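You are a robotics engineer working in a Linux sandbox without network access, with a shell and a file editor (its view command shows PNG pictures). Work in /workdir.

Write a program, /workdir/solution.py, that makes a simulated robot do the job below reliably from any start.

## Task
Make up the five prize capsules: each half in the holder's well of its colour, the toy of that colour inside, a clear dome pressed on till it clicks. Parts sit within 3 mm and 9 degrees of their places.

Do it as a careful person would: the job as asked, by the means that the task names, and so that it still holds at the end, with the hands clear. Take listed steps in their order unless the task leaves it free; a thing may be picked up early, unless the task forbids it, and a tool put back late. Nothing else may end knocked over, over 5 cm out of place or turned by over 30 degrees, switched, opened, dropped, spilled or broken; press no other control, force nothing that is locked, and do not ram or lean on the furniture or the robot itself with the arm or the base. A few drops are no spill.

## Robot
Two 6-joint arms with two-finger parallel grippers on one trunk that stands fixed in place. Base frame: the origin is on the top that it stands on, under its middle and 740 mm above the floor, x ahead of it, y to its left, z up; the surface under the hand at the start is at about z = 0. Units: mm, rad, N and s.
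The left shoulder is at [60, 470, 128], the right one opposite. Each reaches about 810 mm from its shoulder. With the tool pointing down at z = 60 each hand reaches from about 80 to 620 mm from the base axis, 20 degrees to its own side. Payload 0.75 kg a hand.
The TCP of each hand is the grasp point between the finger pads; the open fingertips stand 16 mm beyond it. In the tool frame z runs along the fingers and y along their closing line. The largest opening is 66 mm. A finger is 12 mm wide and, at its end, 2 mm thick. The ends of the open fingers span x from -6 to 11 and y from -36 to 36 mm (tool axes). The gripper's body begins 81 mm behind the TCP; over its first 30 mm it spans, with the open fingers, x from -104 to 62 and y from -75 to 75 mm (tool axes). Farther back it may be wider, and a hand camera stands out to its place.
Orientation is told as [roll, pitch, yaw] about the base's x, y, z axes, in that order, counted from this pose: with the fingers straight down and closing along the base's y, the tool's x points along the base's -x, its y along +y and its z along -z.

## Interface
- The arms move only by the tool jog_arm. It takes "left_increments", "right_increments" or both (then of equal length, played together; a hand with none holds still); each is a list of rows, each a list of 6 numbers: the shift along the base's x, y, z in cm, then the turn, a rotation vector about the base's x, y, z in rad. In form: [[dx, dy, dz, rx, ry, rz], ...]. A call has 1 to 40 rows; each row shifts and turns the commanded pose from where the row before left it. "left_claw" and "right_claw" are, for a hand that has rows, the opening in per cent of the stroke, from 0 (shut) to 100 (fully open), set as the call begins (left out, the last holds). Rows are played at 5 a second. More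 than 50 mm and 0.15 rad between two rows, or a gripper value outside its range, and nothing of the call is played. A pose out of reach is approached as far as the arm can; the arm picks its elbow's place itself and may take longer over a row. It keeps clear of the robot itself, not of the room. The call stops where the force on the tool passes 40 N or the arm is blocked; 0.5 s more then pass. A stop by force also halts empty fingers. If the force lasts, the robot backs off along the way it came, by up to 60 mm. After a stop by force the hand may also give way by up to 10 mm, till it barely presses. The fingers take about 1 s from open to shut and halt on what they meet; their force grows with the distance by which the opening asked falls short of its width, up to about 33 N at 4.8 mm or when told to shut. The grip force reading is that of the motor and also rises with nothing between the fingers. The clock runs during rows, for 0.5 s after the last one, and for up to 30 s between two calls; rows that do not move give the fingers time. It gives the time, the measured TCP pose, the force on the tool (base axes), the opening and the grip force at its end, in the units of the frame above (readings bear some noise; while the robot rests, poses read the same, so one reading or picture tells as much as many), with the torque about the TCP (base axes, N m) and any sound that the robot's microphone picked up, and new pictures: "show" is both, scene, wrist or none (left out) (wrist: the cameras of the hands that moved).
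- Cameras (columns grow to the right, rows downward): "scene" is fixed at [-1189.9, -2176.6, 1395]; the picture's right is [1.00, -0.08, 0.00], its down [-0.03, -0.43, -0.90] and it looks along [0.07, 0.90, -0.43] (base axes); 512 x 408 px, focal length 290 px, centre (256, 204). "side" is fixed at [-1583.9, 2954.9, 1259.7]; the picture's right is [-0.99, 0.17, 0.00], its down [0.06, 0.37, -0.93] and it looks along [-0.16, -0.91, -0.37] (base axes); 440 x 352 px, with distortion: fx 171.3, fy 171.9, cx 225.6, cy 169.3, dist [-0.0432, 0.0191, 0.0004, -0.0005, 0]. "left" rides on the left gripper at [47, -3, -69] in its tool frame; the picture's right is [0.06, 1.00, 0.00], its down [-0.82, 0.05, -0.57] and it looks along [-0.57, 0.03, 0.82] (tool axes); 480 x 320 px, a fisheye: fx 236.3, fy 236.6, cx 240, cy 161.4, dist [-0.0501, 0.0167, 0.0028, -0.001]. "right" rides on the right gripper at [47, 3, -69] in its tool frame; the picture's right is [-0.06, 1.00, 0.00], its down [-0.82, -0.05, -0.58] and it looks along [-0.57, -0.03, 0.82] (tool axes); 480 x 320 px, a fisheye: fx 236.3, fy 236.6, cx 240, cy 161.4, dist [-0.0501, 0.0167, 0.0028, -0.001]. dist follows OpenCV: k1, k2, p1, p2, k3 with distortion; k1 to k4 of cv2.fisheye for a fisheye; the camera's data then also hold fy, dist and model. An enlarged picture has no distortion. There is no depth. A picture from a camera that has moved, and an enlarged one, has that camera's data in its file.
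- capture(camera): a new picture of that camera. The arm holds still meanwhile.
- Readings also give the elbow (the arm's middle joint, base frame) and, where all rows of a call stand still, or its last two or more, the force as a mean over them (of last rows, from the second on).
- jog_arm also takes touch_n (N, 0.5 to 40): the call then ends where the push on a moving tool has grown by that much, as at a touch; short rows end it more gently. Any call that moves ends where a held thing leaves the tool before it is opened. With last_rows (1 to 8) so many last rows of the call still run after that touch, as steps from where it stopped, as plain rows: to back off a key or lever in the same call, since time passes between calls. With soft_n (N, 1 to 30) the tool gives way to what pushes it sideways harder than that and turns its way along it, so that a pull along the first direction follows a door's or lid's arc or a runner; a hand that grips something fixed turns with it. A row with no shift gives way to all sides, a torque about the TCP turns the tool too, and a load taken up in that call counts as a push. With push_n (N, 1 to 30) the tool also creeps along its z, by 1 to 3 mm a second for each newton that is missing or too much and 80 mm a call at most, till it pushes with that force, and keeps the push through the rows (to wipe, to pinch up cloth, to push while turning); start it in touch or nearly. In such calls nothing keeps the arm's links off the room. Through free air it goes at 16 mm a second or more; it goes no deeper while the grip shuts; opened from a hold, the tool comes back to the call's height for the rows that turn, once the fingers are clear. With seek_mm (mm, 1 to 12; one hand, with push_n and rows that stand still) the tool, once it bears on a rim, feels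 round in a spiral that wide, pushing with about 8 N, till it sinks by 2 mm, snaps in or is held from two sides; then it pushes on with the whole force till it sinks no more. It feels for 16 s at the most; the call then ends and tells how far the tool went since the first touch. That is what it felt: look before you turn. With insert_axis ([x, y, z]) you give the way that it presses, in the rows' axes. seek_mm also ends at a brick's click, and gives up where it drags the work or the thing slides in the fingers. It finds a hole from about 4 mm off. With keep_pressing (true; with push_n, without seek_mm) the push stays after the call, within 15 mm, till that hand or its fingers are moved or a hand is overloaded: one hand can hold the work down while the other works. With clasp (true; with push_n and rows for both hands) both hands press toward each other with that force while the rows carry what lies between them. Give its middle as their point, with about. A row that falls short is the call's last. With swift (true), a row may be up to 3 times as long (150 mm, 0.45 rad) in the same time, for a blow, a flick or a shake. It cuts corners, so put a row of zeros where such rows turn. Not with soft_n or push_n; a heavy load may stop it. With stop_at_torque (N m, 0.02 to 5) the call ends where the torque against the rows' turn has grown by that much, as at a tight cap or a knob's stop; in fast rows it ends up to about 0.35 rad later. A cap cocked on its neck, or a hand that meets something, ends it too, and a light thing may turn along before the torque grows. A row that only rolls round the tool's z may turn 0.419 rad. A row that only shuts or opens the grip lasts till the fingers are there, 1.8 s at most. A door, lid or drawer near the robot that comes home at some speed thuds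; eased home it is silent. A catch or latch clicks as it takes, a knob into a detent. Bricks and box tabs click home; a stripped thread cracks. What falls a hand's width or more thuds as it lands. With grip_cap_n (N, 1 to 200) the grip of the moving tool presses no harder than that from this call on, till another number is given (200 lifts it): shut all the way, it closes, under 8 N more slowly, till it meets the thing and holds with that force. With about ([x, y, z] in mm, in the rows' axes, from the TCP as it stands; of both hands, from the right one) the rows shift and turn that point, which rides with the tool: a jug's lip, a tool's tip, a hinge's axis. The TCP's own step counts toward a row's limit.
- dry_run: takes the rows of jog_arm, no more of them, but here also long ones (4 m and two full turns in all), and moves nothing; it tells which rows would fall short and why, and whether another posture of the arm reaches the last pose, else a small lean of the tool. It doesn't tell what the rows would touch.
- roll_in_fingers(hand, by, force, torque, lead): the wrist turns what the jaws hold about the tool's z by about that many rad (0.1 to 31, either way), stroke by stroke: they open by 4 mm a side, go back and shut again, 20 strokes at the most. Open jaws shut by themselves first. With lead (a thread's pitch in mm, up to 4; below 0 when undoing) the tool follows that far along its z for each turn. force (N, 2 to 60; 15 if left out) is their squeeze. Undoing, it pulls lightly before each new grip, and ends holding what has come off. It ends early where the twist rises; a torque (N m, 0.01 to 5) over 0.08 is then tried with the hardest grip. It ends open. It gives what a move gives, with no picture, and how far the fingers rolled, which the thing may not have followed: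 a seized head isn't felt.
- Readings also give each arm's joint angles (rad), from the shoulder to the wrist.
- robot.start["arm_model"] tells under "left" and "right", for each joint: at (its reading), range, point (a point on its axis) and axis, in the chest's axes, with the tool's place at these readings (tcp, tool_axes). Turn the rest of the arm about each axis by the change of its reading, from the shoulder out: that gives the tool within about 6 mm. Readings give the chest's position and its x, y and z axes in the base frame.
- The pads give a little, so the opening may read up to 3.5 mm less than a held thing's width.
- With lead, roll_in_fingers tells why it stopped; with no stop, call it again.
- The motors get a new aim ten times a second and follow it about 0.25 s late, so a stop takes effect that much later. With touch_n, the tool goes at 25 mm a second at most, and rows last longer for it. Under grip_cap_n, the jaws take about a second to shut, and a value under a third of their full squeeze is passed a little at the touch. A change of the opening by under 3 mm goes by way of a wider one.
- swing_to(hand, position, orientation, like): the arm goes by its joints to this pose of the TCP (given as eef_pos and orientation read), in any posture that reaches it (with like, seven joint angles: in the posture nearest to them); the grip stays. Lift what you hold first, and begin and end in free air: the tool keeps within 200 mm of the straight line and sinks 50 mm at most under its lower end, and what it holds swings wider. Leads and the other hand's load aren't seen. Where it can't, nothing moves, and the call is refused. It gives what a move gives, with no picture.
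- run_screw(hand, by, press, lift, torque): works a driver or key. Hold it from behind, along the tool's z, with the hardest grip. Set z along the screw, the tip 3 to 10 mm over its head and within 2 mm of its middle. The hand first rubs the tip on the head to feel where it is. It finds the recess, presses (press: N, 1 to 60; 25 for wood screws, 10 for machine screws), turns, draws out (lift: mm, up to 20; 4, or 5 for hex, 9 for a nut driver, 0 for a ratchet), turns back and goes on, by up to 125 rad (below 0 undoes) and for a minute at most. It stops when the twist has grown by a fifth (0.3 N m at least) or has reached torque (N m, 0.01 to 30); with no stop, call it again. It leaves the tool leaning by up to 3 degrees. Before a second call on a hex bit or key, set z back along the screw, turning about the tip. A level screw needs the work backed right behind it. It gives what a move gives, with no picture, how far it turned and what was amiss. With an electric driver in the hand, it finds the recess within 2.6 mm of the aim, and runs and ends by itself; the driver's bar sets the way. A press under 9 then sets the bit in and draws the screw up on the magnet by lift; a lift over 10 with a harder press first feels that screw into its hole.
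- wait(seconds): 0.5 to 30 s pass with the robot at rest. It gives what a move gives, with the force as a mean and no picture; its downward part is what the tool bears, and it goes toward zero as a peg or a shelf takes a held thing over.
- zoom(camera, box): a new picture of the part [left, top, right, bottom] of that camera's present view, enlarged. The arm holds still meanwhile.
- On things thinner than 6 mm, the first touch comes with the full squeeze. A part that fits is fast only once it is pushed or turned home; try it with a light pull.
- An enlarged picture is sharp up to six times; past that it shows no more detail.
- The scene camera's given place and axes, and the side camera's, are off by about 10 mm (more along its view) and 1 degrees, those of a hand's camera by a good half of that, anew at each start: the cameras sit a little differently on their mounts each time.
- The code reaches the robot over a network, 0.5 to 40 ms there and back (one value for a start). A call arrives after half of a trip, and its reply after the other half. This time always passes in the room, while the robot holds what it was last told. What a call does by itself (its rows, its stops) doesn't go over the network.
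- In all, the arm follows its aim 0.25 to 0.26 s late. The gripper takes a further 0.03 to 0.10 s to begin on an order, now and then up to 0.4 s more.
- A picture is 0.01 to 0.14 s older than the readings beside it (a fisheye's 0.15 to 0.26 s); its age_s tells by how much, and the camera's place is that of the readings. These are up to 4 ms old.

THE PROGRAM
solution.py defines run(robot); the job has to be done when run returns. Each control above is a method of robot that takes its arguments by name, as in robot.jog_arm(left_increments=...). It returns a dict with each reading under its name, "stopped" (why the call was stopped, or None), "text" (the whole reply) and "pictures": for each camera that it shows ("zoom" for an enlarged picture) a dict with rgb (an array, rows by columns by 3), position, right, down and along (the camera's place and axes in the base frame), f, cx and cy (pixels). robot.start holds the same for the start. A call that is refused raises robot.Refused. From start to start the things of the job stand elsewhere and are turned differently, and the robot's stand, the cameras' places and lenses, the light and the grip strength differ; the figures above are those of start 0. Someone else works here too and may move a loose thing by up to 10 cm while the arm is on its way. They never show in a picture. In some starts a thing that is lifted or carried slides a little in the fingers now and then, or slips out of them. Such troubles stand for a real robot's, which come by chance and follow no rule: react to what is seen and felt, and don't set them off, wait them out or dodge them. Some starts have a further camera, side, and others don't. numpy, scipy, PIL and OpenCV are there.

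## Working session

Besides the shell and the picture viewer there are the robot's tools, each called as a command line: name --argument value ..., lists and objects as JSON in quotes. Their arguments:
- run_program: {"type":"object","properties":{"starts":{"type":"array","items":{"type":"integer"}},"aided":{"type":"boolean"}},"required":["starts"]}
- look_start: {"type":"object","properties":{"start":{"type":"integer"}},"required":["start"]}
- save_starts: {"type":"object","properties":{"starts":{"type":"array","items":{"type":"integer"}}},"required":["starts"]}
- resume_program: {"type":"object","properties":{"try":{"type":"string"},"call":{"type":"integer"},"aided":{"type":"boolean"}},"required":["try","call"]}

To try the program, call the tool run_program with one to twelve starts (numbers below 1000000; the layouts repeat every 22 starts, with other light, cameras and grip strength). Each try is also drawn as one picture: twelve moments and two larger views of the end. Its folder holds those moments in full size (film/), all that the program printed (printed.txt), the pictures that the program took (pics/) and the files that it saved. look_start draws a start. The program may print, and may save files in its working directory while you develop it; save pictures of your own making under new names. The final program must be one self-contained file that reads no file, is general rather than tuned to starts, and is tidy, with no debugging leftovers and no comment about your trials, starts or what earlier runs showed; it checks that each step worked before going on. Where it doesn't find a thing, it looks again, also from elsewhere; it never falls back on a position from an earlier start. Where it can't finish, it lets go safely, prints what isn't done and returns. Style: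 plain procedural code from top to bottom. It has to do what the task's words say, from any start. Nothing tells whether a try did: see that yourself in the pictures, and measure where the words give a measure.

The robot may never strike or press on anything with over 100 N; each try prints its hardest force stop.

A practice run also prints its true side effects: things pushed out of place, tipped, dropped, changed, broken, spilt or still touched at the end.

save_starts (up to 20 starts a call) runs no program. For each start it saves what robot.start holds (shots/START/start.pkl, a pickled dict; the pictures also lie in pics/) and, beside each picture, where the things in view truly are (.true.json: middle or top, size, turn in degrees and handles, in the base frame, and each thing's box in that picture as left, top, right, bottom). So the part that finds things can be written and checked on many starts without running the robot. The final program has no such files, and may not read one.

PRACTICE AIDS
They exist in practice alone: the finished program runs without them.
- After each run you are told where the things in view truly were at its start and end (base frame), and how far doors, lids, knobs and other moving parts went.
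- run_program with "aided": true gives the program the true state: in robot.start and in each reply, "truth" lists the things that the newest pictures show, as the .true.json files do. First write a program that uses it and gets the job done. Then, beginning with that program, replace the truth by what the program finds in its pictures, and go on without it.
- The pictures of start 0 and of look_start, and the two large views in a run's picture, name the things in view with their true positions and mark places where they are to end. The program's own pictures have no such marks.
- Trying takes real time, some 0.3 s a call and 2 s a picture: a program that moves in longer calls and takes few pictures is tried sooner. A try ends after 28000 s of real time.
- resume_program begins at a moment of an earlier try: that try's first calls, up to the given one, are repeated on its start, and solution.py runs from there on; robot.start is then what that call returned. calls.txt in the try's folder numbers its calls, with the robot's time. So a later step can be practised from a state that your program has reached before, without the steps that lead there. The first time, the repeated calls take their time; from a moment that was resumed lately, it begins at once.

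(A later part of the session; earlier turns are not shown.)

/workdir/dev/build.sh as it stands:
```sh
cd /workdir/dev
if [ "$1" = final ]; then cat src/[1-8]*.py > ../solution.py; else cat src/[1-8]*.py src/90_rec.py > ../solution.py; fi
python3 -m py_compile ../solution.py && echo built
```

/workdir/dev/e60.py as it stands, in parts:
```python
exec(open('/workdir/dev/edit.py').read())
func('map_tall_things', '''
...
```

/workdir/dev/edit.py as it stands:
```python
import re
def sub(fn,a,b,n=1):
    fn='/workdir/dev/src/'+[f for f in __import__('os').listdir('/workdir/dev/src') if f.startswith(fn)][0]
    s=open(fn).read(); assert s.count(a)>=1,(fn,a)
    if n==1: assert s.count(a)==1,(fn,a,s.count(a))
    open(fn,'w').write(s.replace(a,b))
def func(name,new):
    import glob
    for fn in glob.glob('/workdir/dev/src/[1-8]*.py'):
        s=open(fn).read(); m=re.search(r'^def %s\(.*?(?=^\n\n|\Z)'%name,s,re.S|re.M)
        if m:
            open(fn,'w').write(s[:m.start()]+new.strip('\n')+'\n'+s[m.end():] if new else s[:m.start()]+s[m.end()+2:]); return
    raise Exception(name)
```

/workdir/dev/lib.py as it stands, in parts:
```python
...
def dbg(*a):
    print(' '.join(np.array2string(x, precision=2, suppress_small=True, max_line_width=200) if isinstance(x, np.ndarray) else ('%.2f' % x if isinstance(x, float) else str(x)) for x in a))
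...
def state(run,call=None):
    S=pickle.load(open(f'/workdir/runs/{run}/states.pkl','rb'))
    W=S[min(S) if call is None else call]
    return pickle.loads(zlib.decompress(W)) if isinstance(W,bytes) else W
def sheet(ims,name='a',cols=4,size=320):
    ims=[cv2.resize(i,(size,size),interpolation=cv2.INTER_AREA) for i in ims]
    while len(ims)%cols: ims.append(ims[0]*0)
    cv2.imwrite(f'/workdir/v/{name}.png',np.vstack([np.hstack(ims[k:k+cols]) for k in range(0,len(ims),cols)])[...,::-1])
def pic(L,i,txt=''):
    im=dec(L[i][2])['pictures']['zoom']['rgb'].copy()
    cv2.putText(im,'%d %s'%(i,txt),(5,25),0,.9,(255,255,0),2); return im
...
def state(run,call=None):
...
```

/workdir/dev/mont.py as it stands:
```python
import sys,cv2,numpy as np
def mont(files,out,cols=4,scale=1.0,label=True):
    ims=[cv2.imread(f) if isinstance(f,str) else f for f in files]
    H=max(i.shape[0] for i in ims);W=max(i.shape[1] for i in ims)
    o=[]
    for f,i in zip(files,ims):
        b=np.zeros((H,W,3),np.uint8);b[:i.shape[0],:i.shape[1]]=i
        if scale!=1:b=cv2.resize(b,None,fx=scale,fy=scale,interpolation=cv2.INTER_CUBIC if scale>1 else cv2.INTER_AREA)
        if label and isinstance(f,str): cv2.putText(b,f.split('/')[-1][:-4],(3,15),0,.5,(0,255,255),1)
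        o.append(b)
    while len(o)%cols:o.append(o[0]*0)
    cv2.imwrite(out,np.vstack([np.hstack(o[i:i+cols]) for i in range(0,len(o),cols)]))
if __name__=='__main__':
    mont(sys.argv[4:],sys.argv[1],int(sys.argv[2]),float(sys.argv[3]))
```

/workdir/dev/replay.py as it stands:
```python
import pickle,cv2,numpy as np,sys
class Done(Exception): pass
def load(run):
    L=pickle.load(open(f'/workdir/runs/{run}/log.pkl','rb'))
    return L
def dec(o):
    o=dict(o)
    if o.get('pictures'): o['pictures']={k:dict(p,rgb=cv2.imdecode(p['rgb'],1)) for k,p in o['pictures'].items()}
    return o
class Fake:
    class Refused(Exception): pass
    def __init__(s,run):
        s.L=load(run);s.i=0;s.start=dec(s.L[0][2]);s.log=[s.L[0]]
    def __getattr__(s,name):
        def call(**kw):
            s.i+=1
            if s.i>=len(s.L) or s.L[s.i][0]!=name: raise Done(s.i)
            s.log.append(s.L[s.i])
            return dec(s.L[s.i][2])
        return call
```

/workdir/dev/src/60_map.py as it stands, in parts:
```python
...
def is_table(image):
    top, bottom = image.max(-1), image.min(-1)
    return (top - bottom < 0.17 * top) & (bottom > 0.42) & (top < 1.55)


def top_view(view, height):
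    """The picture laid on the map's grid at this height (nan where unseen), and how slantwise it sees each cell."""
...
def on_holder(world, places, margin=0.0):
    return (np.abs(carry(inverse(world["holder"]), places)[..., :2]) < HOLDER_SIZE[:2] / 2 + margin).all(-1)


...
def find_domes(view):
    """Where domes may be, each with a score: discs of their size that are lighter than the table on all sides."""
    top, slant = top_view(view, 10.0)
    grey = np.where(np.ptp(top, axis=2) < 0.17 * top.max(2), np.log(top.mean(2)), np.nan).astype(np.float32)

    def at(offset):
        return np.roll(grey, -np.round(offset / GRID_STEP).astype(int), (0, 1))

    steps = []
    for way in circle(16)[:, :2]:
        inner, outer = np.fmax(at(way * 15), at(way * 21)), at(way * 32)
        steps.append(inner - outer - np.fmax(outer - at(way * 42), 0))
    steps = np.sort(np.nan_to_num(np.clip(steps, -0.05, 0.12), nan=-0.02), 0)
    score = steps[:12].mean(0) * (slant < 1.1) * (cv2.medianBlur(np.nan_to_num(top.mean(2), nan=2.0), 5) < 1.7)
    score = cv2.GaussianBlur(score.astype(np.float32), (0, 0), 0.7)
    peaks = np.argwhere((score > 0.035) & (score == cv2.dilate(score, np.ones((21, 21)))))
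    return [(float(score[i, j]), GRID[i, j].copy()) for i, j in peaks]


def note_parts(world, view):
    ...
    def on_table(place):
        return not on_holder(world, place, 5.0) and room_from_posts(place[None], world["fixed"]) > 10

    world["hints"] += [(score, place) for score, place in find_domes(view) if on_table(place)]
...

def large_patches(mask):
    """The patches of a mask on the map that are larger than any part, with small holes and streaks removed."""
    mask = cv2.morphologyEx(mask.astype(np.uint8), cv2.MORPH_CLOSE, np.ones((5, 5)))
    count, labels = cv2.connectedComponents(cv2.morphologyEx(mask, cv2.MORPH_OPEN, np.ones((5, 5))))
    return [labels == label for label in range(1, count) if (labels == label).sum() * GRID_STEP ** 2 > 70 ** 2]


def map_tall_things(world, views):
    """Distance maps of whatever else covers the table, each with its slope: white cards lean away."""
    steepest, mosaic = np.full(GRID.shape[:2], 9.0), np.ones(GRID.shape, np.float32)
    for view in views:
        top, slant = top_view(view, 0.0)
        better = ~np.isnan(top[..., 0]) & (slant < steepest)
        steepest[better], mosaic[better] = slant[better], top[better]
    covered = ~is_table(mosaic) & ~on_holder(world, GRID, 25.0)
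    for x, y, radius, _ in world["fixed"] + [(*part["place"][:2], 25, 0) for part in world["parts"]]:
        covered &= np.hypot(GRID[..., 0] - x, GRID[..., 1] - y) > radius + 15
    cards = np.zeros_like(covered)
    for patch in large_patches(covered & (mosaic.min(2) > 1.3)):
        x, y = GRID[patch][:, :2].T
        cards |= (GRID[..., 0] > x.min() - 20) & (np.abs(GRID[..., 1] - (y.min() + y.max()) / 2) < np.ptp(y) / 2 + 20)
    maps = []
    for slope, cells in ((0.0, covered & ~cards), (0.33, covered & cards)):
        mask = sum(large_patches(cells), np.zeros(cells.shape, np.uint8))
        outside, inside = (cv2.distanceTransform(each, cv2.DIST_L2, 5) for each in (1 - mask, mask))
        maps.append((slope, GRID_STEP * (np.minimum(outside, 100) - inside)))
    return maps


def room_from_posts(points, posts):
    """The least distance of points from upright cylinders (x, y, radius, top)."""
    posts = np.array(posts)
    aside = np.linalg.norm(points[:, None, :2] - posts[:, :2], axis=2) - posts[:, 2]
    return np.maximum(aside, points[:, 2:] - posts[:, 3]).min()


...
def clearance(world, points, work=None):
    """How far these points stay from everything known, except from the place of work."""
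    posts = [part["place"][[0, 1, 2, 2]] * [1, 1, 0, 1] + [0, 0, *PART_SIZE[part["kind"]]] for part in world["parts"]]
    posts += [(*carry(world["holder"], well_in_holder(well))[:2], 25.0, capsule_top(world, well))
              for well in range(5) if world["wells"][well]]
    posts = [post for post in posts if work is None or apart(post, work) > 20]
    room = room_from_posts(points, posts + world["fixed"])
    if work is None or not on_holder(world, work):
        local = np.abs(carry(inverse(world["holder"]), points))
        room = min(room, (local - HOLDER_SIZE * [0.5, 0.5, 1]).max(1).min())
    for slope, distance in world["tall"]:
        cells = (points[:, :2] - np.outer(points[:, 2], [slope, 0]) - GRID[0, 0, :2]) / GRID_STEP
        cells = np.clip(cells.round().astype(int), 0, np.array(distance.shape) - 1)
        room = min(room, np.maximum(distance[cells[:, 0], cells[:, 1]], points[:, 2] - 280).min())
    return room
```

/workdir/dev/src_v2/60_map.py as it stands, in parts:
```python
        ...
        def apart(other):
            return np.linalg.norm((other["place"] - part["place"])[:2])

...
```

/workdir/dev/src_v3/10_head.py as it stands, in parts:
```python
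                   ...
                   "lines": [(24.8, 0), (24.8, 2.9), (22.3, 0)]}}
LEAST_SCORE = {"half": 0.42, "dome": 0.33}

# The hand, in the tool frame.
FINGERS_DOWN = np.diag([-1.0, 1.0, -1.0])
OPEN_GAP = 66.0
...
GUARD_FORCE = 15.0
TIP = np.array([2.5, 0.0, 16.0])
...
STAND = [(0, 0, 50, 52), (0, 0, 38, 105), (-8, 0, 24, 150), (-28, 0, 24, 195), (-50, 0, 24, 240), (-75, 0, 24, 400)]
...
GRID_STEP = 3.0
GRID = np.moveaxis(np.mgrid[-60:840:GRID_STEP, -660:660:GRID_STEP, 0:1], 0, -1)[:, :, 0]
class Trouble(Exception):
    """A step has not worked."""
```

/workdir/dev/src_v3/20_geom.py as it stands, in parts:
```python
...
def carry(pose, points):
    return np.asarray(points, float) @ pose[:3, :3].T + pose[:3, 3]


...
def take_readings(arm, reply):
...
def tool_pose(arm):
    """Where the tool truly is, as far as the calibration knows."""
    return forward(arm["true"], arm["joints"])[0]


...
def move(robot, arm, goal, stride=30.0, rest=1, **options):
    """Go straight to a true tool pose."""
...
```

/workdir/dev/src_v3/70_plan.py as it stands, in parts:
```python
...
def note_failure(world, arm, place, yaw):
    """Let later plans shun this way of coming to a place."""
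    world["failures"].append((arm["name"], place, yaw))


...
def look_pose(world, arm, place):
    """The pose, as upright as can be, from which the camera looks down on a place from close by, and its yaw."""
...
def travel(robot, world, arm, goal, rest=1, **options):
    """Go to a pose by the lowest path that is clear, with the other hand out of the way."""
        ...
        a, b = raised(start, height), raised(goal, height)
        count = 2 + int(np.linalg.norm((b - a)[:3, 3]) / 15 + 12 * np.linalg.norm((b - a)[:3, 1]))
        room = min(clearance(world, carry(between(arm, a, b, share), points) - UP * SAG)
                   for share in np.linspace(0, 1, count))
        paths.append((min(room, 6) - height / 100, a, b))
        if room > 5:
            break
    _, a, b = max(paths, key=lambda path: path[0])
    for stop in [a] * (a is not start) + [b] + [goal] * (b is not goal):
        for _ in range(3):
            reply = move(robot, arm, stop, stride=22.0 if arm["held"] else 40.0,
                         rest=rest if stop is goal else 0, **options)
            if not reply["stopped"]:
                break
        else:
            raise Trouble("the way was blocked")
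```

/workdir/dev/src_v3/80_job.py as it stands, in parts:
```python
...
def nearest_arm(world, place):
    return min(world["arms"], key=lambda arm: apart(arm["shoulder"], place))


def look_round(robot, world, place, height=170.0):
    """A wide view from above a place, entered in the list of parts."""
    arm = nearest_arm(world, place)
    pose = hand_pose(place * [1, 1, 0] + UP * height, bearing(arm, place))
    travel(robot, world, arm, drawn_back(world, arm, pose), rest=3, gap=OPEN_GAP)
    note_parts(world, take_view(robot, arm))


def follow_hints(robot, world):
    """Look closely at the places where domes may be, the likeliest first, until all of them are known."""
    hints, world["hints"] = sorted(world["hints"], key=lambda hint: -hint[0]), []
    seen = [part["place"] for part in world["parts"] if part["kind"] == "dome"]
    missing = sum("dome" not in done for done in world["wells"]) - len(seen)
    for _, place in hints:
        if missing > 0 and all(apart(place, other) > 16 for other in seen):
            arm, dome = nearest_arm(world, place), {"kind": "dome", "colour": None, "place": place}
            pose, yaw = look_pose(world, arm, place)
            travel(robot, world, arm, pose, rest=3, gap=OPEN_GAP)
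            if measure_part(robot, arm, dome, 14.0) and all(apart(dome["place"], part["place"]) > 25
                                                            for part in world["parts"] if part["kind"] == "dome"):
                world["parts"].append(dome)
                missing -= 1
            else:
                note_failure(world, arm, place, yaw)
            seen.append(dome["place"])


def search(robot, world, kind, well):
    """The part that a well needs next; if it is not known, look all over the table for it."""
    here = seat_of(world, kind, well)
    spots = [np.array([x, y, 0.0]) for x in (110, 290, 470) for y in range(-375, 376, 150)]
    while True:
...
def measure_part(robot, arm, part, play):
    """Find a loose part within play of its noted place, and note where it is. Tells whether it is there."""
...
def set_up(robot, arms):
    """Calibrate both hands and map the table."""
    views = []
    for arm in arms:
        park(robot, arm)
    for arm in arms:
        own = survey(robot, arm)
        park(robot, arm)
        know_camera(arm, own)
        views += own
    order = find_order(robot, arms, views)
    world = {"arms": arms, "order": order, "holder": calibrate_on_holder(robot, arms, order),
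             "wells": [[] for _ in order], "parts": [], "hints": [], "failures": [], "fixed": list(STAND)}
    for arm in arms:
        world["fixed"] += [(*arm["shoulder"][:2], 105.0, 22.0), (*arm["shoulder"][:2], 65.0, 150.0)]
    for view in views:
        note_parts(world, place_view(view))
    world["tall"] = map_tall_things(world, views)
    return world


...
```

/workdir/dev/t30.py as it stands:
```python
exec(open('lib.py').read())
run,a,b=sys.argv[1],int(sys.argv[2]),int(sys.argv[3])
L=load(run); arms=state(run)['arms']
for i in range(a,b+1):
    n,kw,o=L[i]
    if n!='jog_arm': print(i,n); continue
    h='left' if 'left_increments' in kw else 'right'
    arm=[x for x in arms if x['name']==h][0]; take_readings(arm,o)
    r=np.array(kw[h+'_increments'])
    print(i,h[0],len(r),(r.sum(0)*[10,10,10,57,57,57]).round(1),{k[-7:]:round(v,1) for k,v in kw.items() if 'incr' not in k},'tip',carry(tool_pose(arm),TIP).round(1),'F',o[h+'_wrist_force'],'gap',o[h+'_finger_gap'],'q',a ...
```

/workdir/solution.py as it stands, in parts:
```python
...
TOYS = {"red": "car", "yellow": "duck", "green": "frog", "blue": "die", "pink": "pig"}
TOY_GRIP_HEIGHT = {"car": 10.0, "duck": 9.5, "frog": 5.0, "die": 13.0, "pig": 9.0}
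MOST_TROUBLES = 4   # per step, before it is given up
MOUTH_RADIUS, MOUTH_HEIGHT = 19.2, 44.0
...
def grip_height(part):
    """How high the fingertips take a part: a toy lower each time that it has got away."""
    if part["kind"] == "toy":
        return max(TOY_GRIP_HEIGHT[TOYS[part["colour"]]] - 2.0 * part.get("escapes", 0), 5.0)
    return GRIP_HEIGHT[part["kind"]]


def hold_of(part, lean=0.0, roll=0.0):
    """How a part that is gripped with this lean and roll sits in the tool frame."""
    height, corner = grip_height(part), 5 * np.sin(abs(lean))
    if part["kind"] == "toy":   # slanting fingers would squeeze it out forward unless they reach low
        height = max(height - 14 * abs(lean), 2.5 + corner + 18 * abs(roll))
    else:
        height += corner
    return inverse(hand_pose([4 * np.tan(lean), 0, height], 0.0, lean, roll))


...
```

View /workdir/v/a.png

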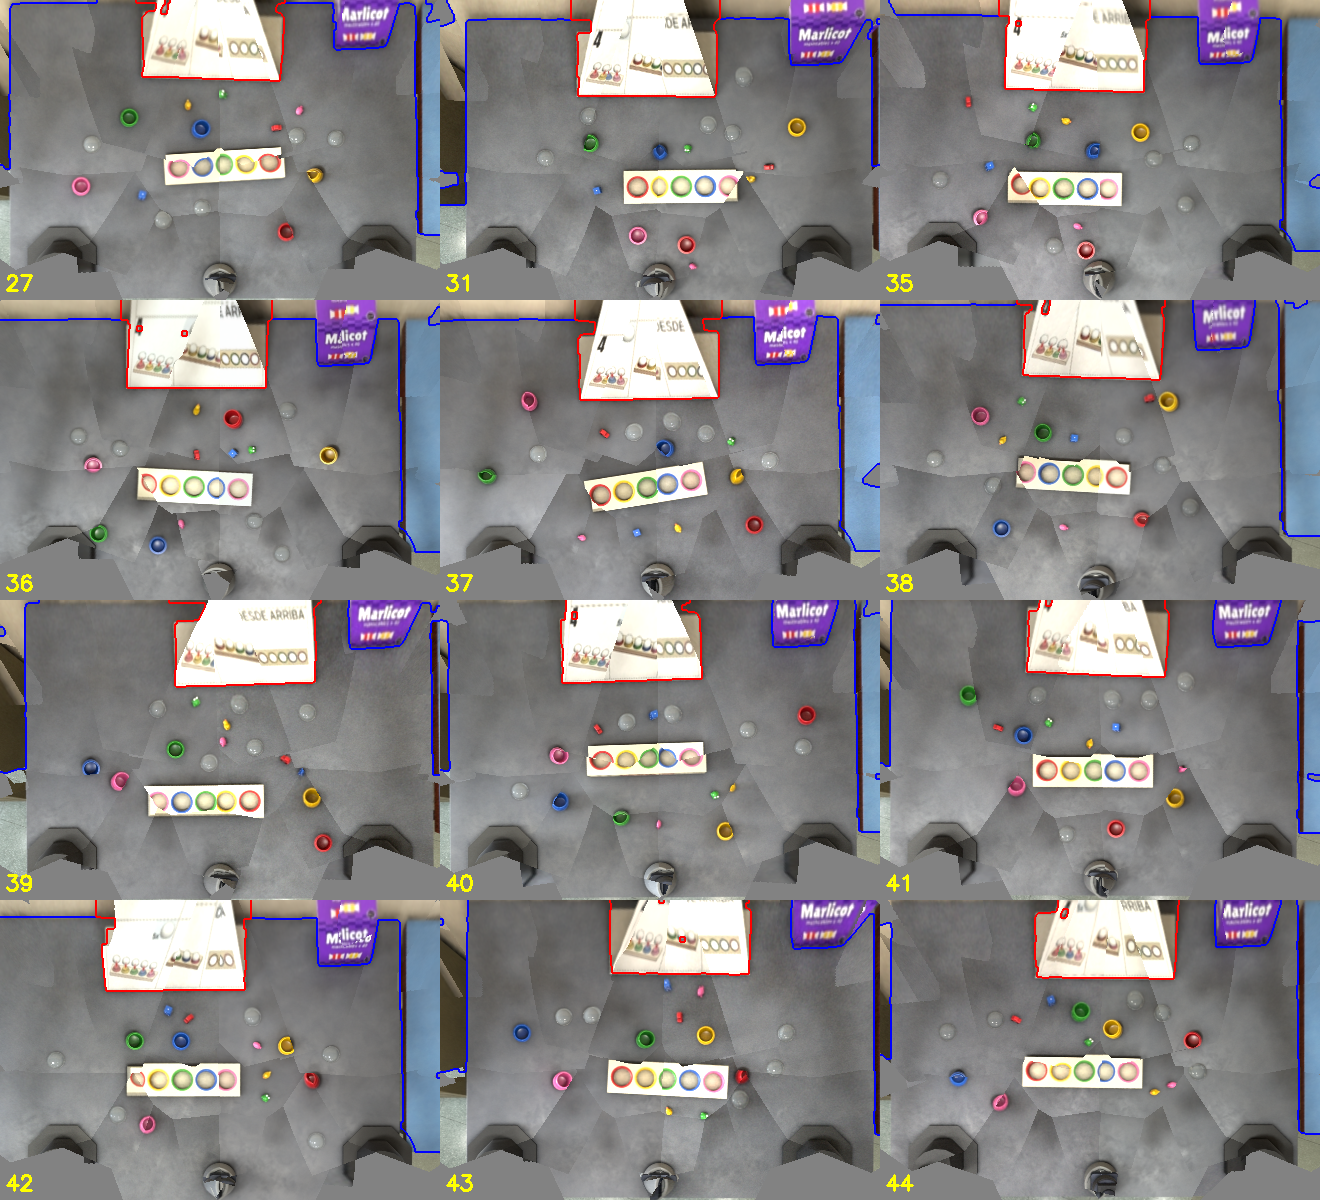

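View /workdir/v/b.png

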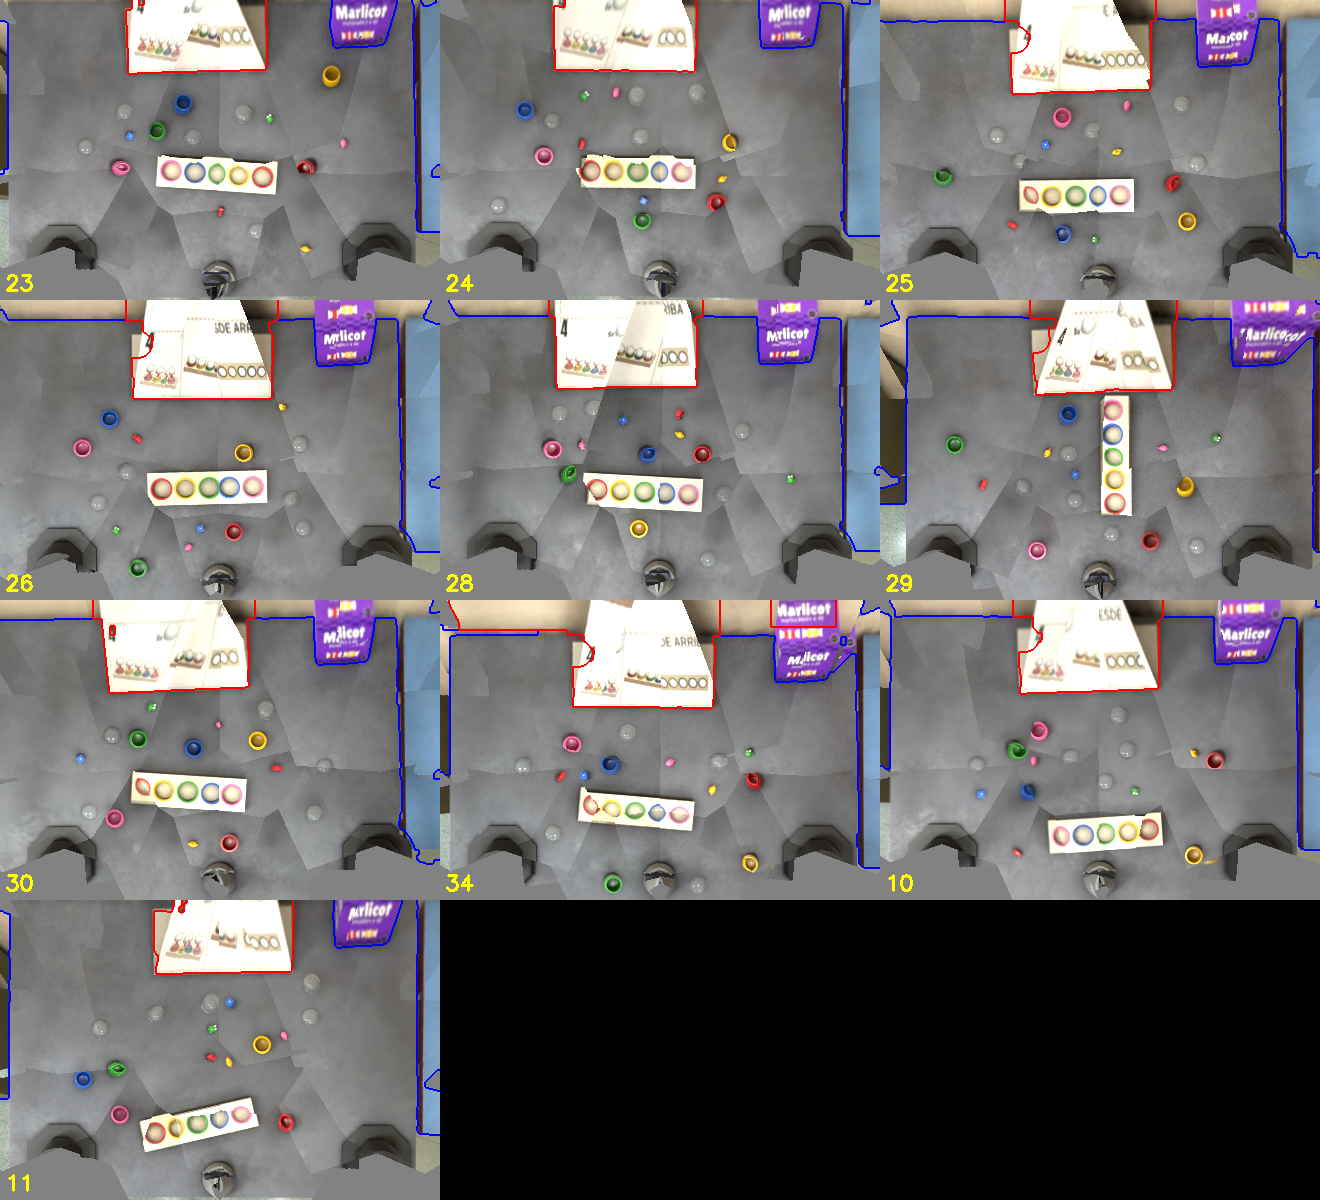

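```bash
cd /workdir/dev; cat > e61.py <<'E'
exec(open('/workdir/dev/edit.py').read())
func('large_patches', '''
def large_patches(mask):
    """A mask on the map without its small holes, its streaks and the patches that are as small as a part."""
    mask = cv2.morphologyEx(mask.astype(np.uint8), cv2.MORPH_CLOSE, np.ones((5, 5)))
    labels = cv2.connectedComponents(cv2.morphologyEx(mask, cv2.MORPH_OPEN, np.ones((5, 5))))[1]
    return ((labels > 0) & (np.bincount(labels.ravel())[labels] * GRID_STEP ** 2 > 70 ** 2)).astype(np.uint8)
''')
func('map_tall_things', '''
def map_tall_things(world, views):
    """Distance maps of whatever else covers the table, each with its slope: white cards lean away."""
    steepest, mosaic = np.full(GRID.shape[:2], 9.0), np.ones(GRID.shape, np.float32)
    for view in views:
        top, slant = top_view(view, 0.0)
        better = ~np.isnan(top[..., 0]) & (slant < steepest)
        steepest[better], mosaic[better] = slant[better], top[better]
    covered = ~is_table(mosaic) & ~on_holder(world, GRID, 25.0)
    for x, y, radius, _ in world["fixed"] + [(*part["place"][:2], 25, 0) for part in world["parts"]]:
        covered &= np.hypot(GRID[..., 0] - x, GRID[..., 1] - y) > radius + 15
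    cards = np.maximum.accumulate(large_patches(covered & (mosaic.min(2) > 1.3)))   # with all that is behind them
    near_cards = cv2.dilate(cards, np.ones((13, 13))) > 0
    masks = {0.0: large_patches(covered & ~near_cards), 0.33: large_patches(covered & near_cards | cards)}
    return [(slope, GRID_STEP * (np.minimum(cv2.distanceTransform(1 - mask, cv2.DIST_L2, 5), 100)
                                 - cv2.distanceTransform(mask, cv2.DIST_L2, 5))) for slope, mask in masks.items()]


def room_from_tall_things(world, points):
    room = np.inf
    for slope, distance in world["tall"]:
        cells = (points[:, :2] - np.outer(points[:, 2], [slope, 0]) - GRID[0, 0, :2]) / GRID_STEP
        cells = np.clip(cells.round().astype(int), 0, np.array(distance.shape) - 1)
        room = min(room, np.maximum(distance[cells[:, 0], cells[:, 1]], points[:, 2] - 280).min())
    return room
''')
sub('60','''    for slope, distance in world["tall"]:
        cells = (points[:, :2] - np.outer(points[:, 2], [slope, 0]) - GRID[0, 0, :2]) / GRID_STEP
        cells = np.clip(cells.round().astype(int), 0, np.array(distance.shape) - 1)
        room = min(room, np.maximum(distance[cells[:, 0], cells[:, 1]], points[:, 2] - 280).min())
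    return room
''','@@',n=2)
s=open('/workdir/dev/src/60_map.py').read()
a,b,c=s.split('@@')
s=a+'''    for slope, distance in world["tall"]:
        cells = (points[:, :2] - np.outer(points[:, 2], [slope, 0]) - GRID[0, 0, :2]) / GRID_STEP
        cells = np.clip(cells.round().astype(int), 0, np.array(distance.shape) - 1)
        room = min(room, np.maximum(distance[cells[:, 0], cells[:, 1]], points[:, 2] - 280).min())
    return room
'''+b+'    return min(room, room_from_tall_things(world, points))\n'+c
open('/workdir/dev/src/60_map.py','w').write(s)
sub('60','''        return not on_holder(world, place, 5.0) and room_from_posts(place[None], world["fixed"]) > 10
''','''        return not on_holder(world, place, 5.0) and room_from_posts(place[None], world["fixed"]) > 10 \\
            and room_from_tall_things(world, place[None]) > 0
''')
func('follow_hints','''
def follow_hints(robot, world):
    """Look closely at the places where domes may be, the likeliest first, until all of them are known."""
    domes = [part for part in world["parts"] if part["kind"] == "dome"]
    seen = [dome["place"] for dome in domes]
    while world["hints"] and len(domes) < sum("dome" not in done for done in world["wells"]):
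        world["hints"].sort(key=lambda hint: hint[0])
        score, place = world["hints"].pop()
        if any(apart(place, other) < 16 for other in seen) or room_from_tall_things(world, place[None]) < 15:
            continue
        arm, dome = nearest_arm(world, place), {"kind": "dome", "colour": None, "place": place}
        pose, yaw = look_pose(world, arm, place)
        travel(robot, world, arm, pose, rest=3, gap=OPEN_GAP)
        if not measure_part(robot, arm, dome, 14.0):
            note_failure(world, arm, place, yaw)
            if score > CLEAR_HINT:   # it may have been moved
                look_round(robot, world, place)
        elif all(apart(dome["place"], other["place"]) > 25 for other in domes):
            world["parts"].append(dome)
            domes.append(dome)
        seen += [place, dome["place"]]
    world["hints"] = []
''')
sub('10','''LEAST_SCORE = {"half": 0.42, "dome": 0.33}
''','''LEAST_SCORE = {"half": 0.42, "dome": 0.33}
FAINT_HINT, CLEAR_HINT = 0.035, 0.06   # how well a dome shows in a wide picture
''')
sub('60','score > 0.035','score > FAINT_HINT')
sub('80','''"failures": [], "fixed": list(STAND)}''','''"failures": [],
             "fixed": list(STAND), "tall": []}''')
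sub('70','''    for stop in [a] * (a is not start) + [b] + [goal] * (b is not goal):
        for _ in range(3):
            reply = move(robot, arm, stop, stride=22.0 if arm["held"] else 40.0,
                         rest=rest if stop is goal else 0, **options)
            if not reply["stopped"]:
                break
        else:
            raise Trouble("the way was blocked")
''','''    for stop in [a] * (a is not start) + [b] + [goal] * (b is not goal):
        guard = {"touch_n": GUARD_FORCE} if room_from_tall_things(world, carry(stop, points)) < 0 else {}
        if move(robot, arm, stop, stride=22.0 if arm["held"] else 40.0, rest=rest if stop is goal else 0,
                **guard, **options)["stopped"]:
            raise Trouble("the way was blocked")
''')
E
python3 e61.py; python3 t52.py 021; sed -n '/^def room_from_tall/,$p' src/60_map.py
```

```text
12 [0, 5, 9, 13, 14, 15, 16, 17, 18, 19, 20, 21]
def room_from_tall_things(world, points):
    room = np.inf
    for slope, distance in world["tall"]:
        cells = (points[:, :2] - np.outer(points[:, 2], [slope, 0]) - GRID[0, 0, :2]) / GRID_STEP
        cells = np.clip(cells.round().astype(int), 0, np.array(distance.shape) - 1)
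        room = min(room, np.maximum(distance[cells[:, 0], cells[:, 1]], points[:, 2] - 280).min())
    return room


def room_from_posts(points, posts):
    """The least distance of points from upright cylinders (x, y, radius, top)."""
    posts = np.array(posts)
    aside = np.linalg.norm(points[:, None, :2] - posts[:, :2], axis=2) - posts[:, 2]
    return np.maximum(aside, points[:, 2:] - posts[:, 3]).min()


def capsule_top(world, well):
    done = world["wells"][well]
    return SEAT["dome"] + PART_SIZE["dome"][1] if "dome" in done else MOUTH_HEIGHT if done else HOLDER_SIZE[2]


def clearance(world, points, work=None):
    """How far these points stay from everything known, except from the place of work."""
    posts = [part["place"][[0, 1, 2, 2]] * [1, 1, 0, 1] + [0, 0, *PART_SIZE[part["kind"]]] for part in world["parts"]]
    posts += [(*carry(world["holder"], well_in_holder(well))[:2], 25.0, capsule_top(world, well))
              for well in range(5) if world["wells"][well]]
    posts = [post for post in posts if work is None or apart(post, work) > 20]
    room = room_from_posts(points, posts + world["fixed"])
    if work is None or not on_holder(world, work):
        local = np.abs(carry(inverse(world["holder"]), points))
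        room = min(room, (local - HOLDER_SIZE * [0.5, 0.5, 1]).max(1).min())
    return min(room, room_from_tall_things(world, points))
```

View /workdir/v/a.png

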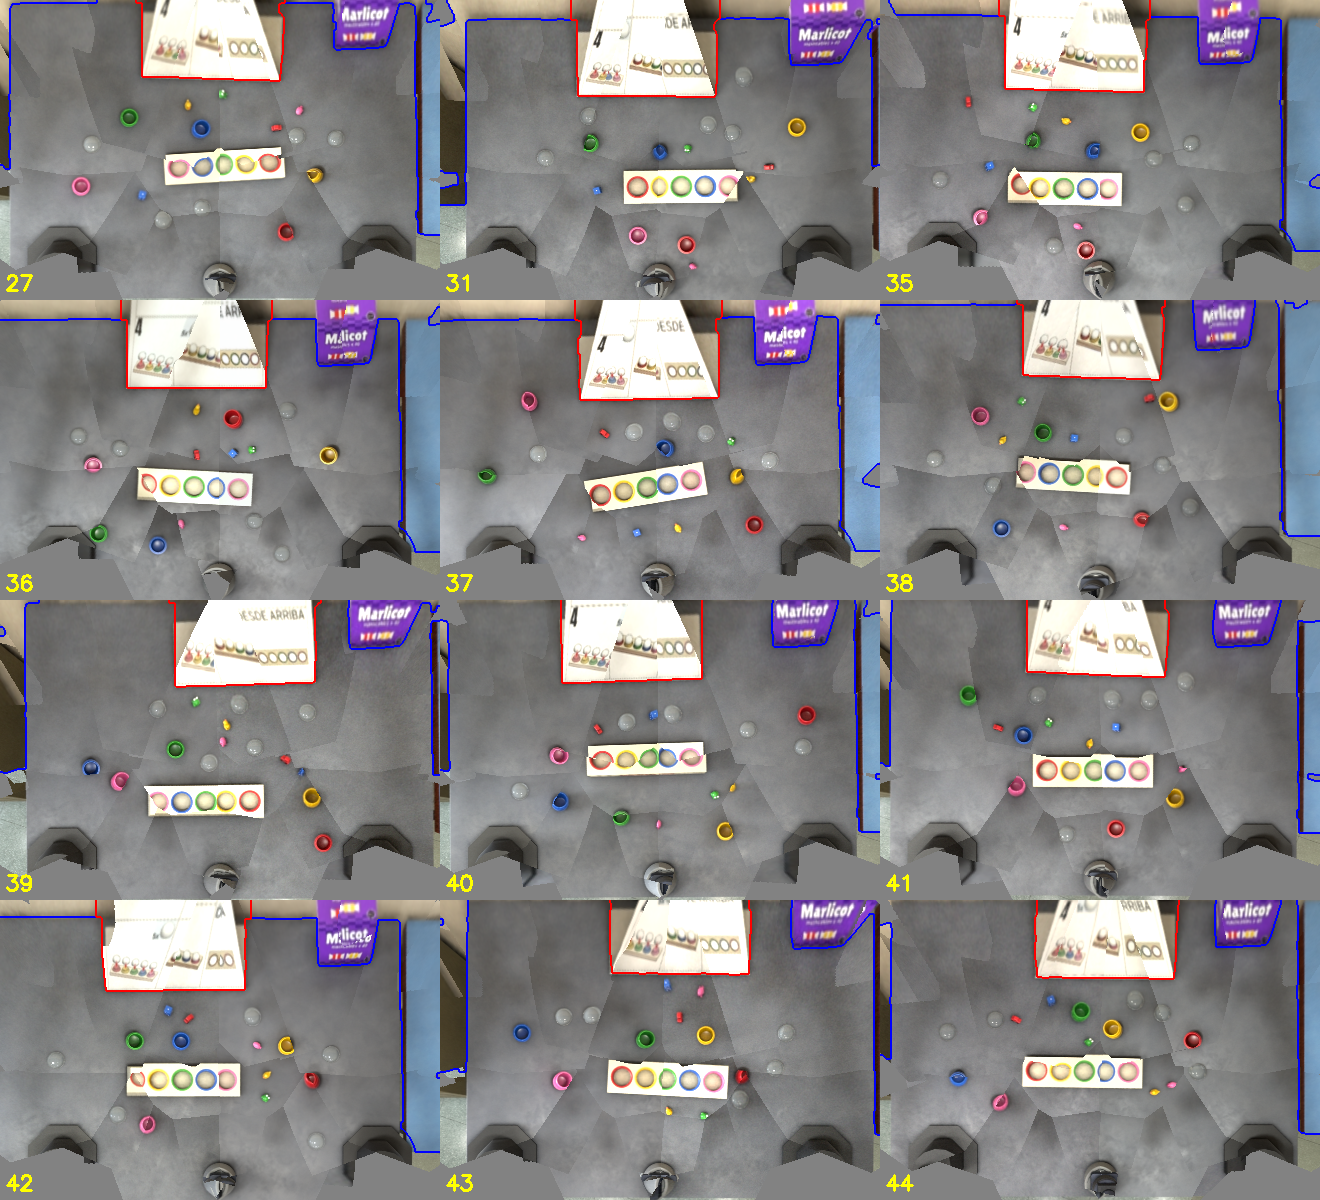

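```bash
cd /workdir/dev; for a in "35 291 298" "43 348 355" "39 308 315" "39 440 447" "35 343 351"; do set -- $a; echo "== $1"; python3 t30.py 021_start$1 $2 $3 2>&1 | cut -c1-200 | grep -v zoom; done; cat > t53.py <<'E'
exec(open('lib.py').read())
ims=[]
for run,calls in (('021_start35',(294,296)),('021_start43',(351,353)),('021_start39',(311,313,443,445)),('021_start35',(346,348))):
    L=load(run)
    for c in calls:
        while L[c][0]!='zoom': c-=1
        ims.append(pic(L,c,run[9:]))
sheet(ims,cols=5,size=260)
E
python3 t53.py
```

```text
== 35
291 l 3 [ 4.5 -2.1 12.5 -1.  -1.5  0.1] {} tip [518.  200.9   5.6] F [-3.0, 1.1, -1.4] gap 35.7 q  [('frog', [509.0, 205.0, 9.0], 0)] 
292 l 2 [-2.4  1.4  0.1  0.4  0.7 -0. ] {} tip [516.5 201.9   5.5] F [-0.3, 1.3, -2.0] gap 35.7 q  [('frog', [509.0, 205.0, 9.0], 0)] 
293 l 1 [0. 0. 0. 0. 0. 0.] {} tip [516.6 201.9   5.7] F [-0.4, 0.3, -1.3] gap 35.7 q  [('frog', [509.0, 205.0, 9.0], 0)] 
295 l 5 [0. 0. 0. 0. 0. 0.] {'ft_claw': 0.0, 'p_cap_n': 15.0} tip [516.9 201.9   6.6] F [2.8, -2.0, 1.0] gap 18.0 q  [('frog', [509.0, 205.0, 9.0], 0)] 
297 l 3 [ 1.3 -0.7 17.9 -0.2 -0.3 -0. ] {} tip [517.9 201.4  18.5] F [1.7, -1.1, 0.1] gap 0.0 q  [('frog', [510.0, 205.0, 9.0], 0)] stopped in row 3 (left hand): the held thing left 
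298 l 6 [ 1.1 -0.6 51.9 -0.2 -0.3 -0.1] {} tip [517.5 201.7  55.8] F [1.1, -0.3, -3.6] gap 0.0 q  [('frog', [510.0, 205.0, 9.0], 0)] 
== 43
348 r 3 [  4.   -3.2 -16.6  -1.2  -0.1  -0.4] {} tip [ 190.  -134.6   29.5] F [-0.6, -0.2, 1.1] gap 36.5 q  [('frog', [191.0, -133.0, 9.0], 0)] 
349 r 6 [  0.6  -0.  -23.8   0.1  -0.1   0.1] {'touch_n': 15.0} tip [ 190.7 -134.7    6.8] F [0.3, 0.8, 2.4] gap 36.5 q  [('frog', [191.0, -133.0, 9.0], 0)] 
350 r 1 [0. 0. 0. 0. 0. 0.] {} tip [ 190.7 -134.8    6.7] F [-0.1, 0.7, 2.7] gap 36.5 q  [('frog', [191.0, -133.0, 9.0], 0)] 
352 r 5 [0. 0. 0. 0. 0. 0.] {'ht_claw': 0.0, 'p_cap_n': 15.0} tip [ 191.2 -134.9    5.9] F [0.1, 1.7, 6.4] gap 19.5 q  [('frog', [191.0, -133.0, 9.0], 0)] 
354 r 3 [ 2.1  5.6 27.7  1.5 -0.6  0. ] {} tip [ 191.6 -134.2   23.6] F [0.6, 1.0, 0.7] gap 0.0 q  [('frog', [194.0, -133.0, 9.0], 0)] stopped in row 3 (right hand): the held thing left
355 r 6 [ 1.3  3.8 62.1  1.5 -0.6  0.1] {} tip [ 192.6 -132.7   76.6] F [0.3, 0.6, -2.8] gap 0.0 q  [('frog', [194.0, -133.0, 9.0], 0)] 
== 39
308 l 2 [-0.4  0.7 -0.3  0.2  0.1 -0. ] {} tip [529.2  71.1   5.4] F [-7.4, 6.5, 0.3] gap 35.7 q  [('frog', [533.0, 70.0, 9.0], 0)] 
309 l 2 [-0.9  1.3 -0.5  0.4  0.2 -0.1] {} tip [527.6  72.3   4.9] F [-7.3, 6.5, 1.3] gap 35.7 q  [('frog', [533.0, 70.0, 9.0], 0)] 
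310 l 1 [0. 0. 0. 0. 0. 0.] {} tip [527.7  72.2   4.9] F [-7.0, 6.2, -1.1] gap 35.7 q  [('frog', [533.0, 70.0, 9.0], 0)] 
312 l 5 [0. 0. 0. 0. 0. 0.] {'ft_claw': 0.0, 'p_cap_n': 15.0} tip [529.8  70.9   6.5] F [2.4, -2.2, 4.4] gap 19.6 q  [('frog', [534.0, 68.0, 9.0], 0)] 
314 l 3 [ 2.1 -1.6 28.8 -0.8 -0.9  0.1] {} tip [526.8  72.8  16.2] F [-6.2, 4.0, -1.4] gap 0.0 q  [('frog', [531.0, 62.0, 9.0], 0)] stopped in row 3 (left hand): the held thing left 
315 l 6 [ 1.7 -0.8 62.7 -0.8 -0.9  0.4] {} tip [527.8  71.7  61.1] F [0.7, -0.8, -2.5] gap 0.0 q  [('frog', [531.0, 62.0, 9.0], 0)] 
== 39
440 l 2 [-2.1  1.  -0.9  0.3  0.7  0.1] {} tip [528.2  63.7   4.7] F [-1.8, 2.6, 0.7] gap 35.7 q  [('frog', [531.0, 62.0, 9.0], 0)] 
441 l 2 [-1.   0.9 -0.5  0.3  0.3 -0. ] {} tip [525.4  65.    3.4] F [-7.5, 6.3, 0.5] gap 35.7 q  [('frog', [531.0, 62.0, 9.0], 0)] 
442 l 1 [0. 0. 0. 0. 0. 0.] {} tip [525.5  64.9   3.4] F [-6.4, 5.8, 0.0] gap 35.7 q  [('frog', [531.0, 62.0, 9.0], 0)] 
444 l 5 [0. 0. 0. 0. 0. 0.] {'ft_claw': 0.0, 'p_cap_n': 15.0} tip [526.6  64.4   3.8] F [0.3, 1.0, 2.8] gap 21.0 q  [('frog', [531.0, 62.0, 9.0], 0)] 
446 l 3 [ 2.3 -1.7 29.1 -0.7 -0.8  0.1] {} tip [526.9  63.   11. ] F [4.3, -3.2, -0.4] gap 0.0 q  [('frog', [538.0, 50.0, 9.0], 0)] stopped in row 3 (left hand): the held thing left 
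447 l 6 [ 1.9 -0.8 63.1 -0.7 -0.8  0.3] {} tip [526.1  63.4  58.7] F [-0.4, 0.9, -3.9] gap 0.0 q  [('frog', [538.0, 50.0, 9.0], 0)] 
== 35
343 r 3 [ 3.   0.5  2.1 -0.2  0.  -0.5] {} tip [158.7  62.6  10.9] F [-0.6, -2.3, 0.4] gap 36.2 q  [(' pig', [152.0, 64.0, 10.0], 0)] 
344 r 2 [-0.6  1.6 -0.   0.5  0.2 -0.1] {} tip [158.9  63.8  11.6] F [-0.6, -6.0, 1.0] gap 36.2 q  [(' pig', [152.0, 64.0, 10.0], 0)] 
345 r 1 [0. 0. 0. 0. 0. 0.] {} tip [159.   64.   11.7] F [-0.8, -5.7, 0.2] gap 36.2 q  [(' pig', [152.0, 64.0, 10.0], 0)] 
347 r 5 [0. 0. 0. 0. 0. 0.] {'ht_claw': 0.0, 'p_cap_n': 15.0} tip [159.6  65.5  11.8] F [-1.0, -3.8, 0.8] gap 14.5 q  [(' pig', [153.0, 64.0, 10.0], 0)] 
349 r 3 [-0.1  0.4 27.5  0.8 -0.1 -0. ] {} tip [158.9  62.8  24.7] F [0.5, 1.5, -3.0] gap 14.5 q  [(' pig', [153.0, 61.0, 23.0], 1)] 
350 r 2 [-0.6 -1.  39.5 -0.4  0.1 -0. ] {} tip [159.1  62.5  66.4] F [0.2, 2.8, -1.9] gap 7.2 q  [] 
351 r 6 [-0.7 -1.  38.9 -1.6  0.3 -0.1] {} tip [159.1  63.5  72.2] F [1.5, 5.1, 1.7] gap 0.0 q  [] stopped in row 2 (right hand): the held thing left
```

View /workdir/v/a.png

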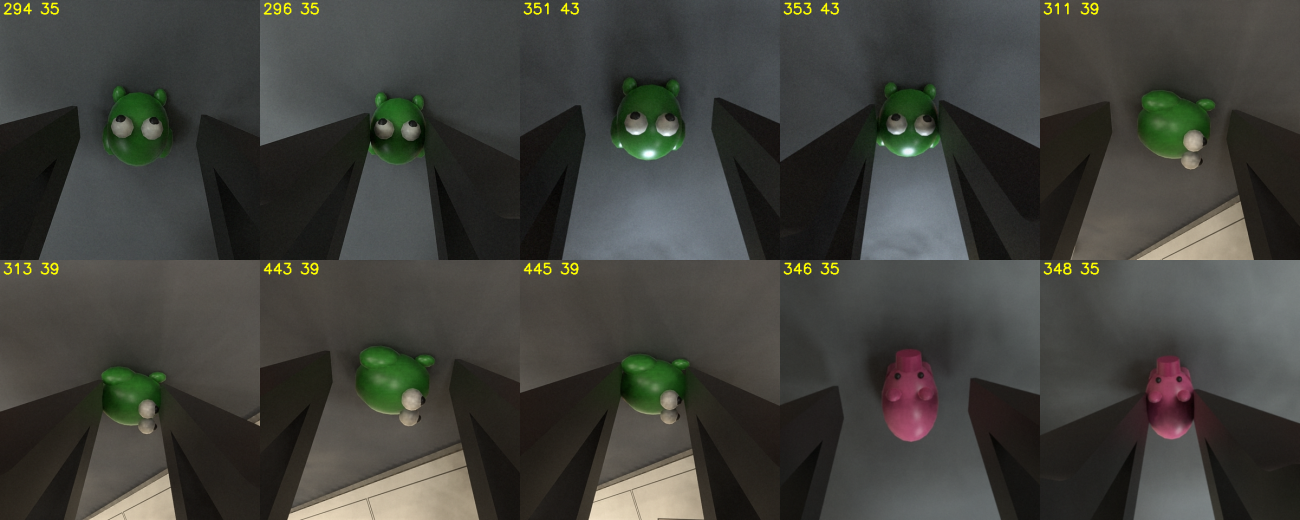

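```bash
cd /workdir/dev; cat > t54.py <<'E'
exec(open('lib.py').read())
import re
for r in sorted(sum([glob.glob('/workdir/runs/%s_*'%b) for b in sys.argv[1:]],[])):
    run=r.split('/')[-1]
    ls=open(r+'/dbg.txt').read().split('\n'); col=None; L=None; out=[]
    for k,l in enumerate(ls):
        m=re.search(r'========= (\w+) (\w+)',l)
        if m: col=m[1]+m[2]
        m=re.search(r'\[(\d+)\] close_on -> True',l)
        if m and col=='toygreen':
            if L is None: L=load(run); arms=state(run)['arms']
            i=int(m[1]); n,kw,o=L[i]; h='left' if 'left_increments' in kw else 'right'
            arm=[x for x in arms if x['name']==h][0]; take_readings(arm,o); T=tool_pose(arm)
            fr=[t for t in o.get('truth') or L[i+1][2].get('truth') or [] if 'frog' in t['name']]
            if not fr: continue
            ang=(np.degrees(np.arctan2(T[1,1],T[0,1]))-fr[0]['yaw']+90)%180-90
            lost=any('held thing left' in x for x in ls[k+1:k+4])
            out.append('a%d lean%d z%.1f g%.1f%s'%(ang,np.degrees(np.arccos(-T[2,2])),carry(T,TIP)[2],arm['gap'],' LOST' if lost else ''))
    print(run,' | '.join(out))
E
python3 t54.py 018 019 021
```

```text
Traceback (most recent call last):
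  File "/workdir/dev/t54.py", line 5, in <module>
    ls=open(r+'/dbg.txt').read().split('\n'); col=None; L=None; out=[]
       ~~~~^^^^^^^^^^^^^^
FileNotFoundError: [Errno 2] No such file or directory: '/workdir/runs/018_start14/dbg.txt'
```

```bash
cd /workdir/dev; python3 t54.py 017 019 021
```

```text
017_start10 a11 lean4 z3.6 g22.3
017_start11 a1 lean19 z5.9 g21.1 | a67 lean0 z4.3 g21.3
017_start14 
017_start15 a-1 lean0 z6.0 g21.6
017_start16 a0 lean20 z6.6 g20.9 | a6 lean0 z4.2 g22.0
017_start17 a-4 lean16 z5.8 g19.7 | a0 lean0 z2.8 g21.8
017_start18 a0 lean0 z5.2 g20.7 | a-2 lean0 z4.6 g21.1
017_start19 a0 lean0 z4.1 g21.6
017_start20 a0 lean0 z4.8 g21.4 | a-1 lean0 z3.1 g21.8
017_start21 a0 lean0 z4.4 g21.0
017_start7 a0 lean0 z4.1 g21.6
017_start9 a10 lean0 z6.4 g21.4
019_start14 a1 lean0 z2.7 g21.6 | a0 lean0 z1.6 g21.8
019_start15 a0 lean0 z4.6 g21.6
019_start21 a1 lean0 z3.7 g21.3
019_start23 a1 lean0 z5.4 g20.8
019_start24 a0 lean0 z5.7 g20.5
019_start25 a6 lean0 z4.8 g21.4
019_start26 a-1 lean0 z4.8 g20.6
019_start27 a-85 lean36 z11.7 g14.9 | a0 lean0 z3.6 g21.7
019_start28 a0 lean3 z3.9 g21.4
019_start29 a5 lean0 z5.7 g21.1
019_start30 a0 lean19 z6.1 g20.9 | a0 lean0 z2.6 g21.9
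019_start34 a0 lean3 z3.8 g21.0
021_start27 a88 lean31 z4.0 g18.9 | a0 lean0 z3.9 g21.4
021_start31 a0 lean0 z7.6 g19.8
021_start35 a-89 lean0 z6.6 g18.0 LOST | a88 lean0 z1.9 g20.9
021_start36 a5 lean0 z4.5 g21.1 | a0 lean0 z5.7 g20.2
021_start37 a-1 lean0 z4.8 g21.4
021_start38 a-1 lean0 z6.2 g20.1
021_start39 a-2 lean16 z6.5 g19.6 LOST | a-4 lean20 z3.8 g21.0 LOST | a0 lean19 z1.8 g21.7 | a1 lean1 z6.1 g20.3
021_start40 a-4 lean0 z4.1 g21.8 | a-8 lean0 z4.2 g21.4
021_start41 a0 lean0 z6.1 g20.4
021_start42 a0 lean0 z2.9 g21.8 | a-3 lean0 z6.0 g20.5
021_start43 a-84 lean0 z5.9 g19.5 LOST | a-87 lean0 z5.4 g20.8
021_start44 a0 lean0 z4.7 g21.0
```

```bash
cd /workdir/dev; cat > e62.py <<'E'
exec(open('/workdir/dev/edit.py').read())
sub('10','"frog": 5.0','"frog": 4.0')
sub('10','MOST_TROUBLES = 4','MOST_TROUBLES = 5')
sub('70','''- 2.0 * part.get("escapes", 0), 5.0)''','''- 2.0 * part.get("escapes", 0), 2.0)''')
sub('70','2.5 + corner + 18','2.0 + corner + 18')
E
python3 e62.py; awk 'length>120' src/[1-8]*.py; sh build.sh; python3 -m pyflakes ../solution.py 2>&1 | head; python3 -c "import ast;ast.parse(open('/workdir/solution.py').read())"
```

```text
built
python3.13: No module named pyflakes
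```

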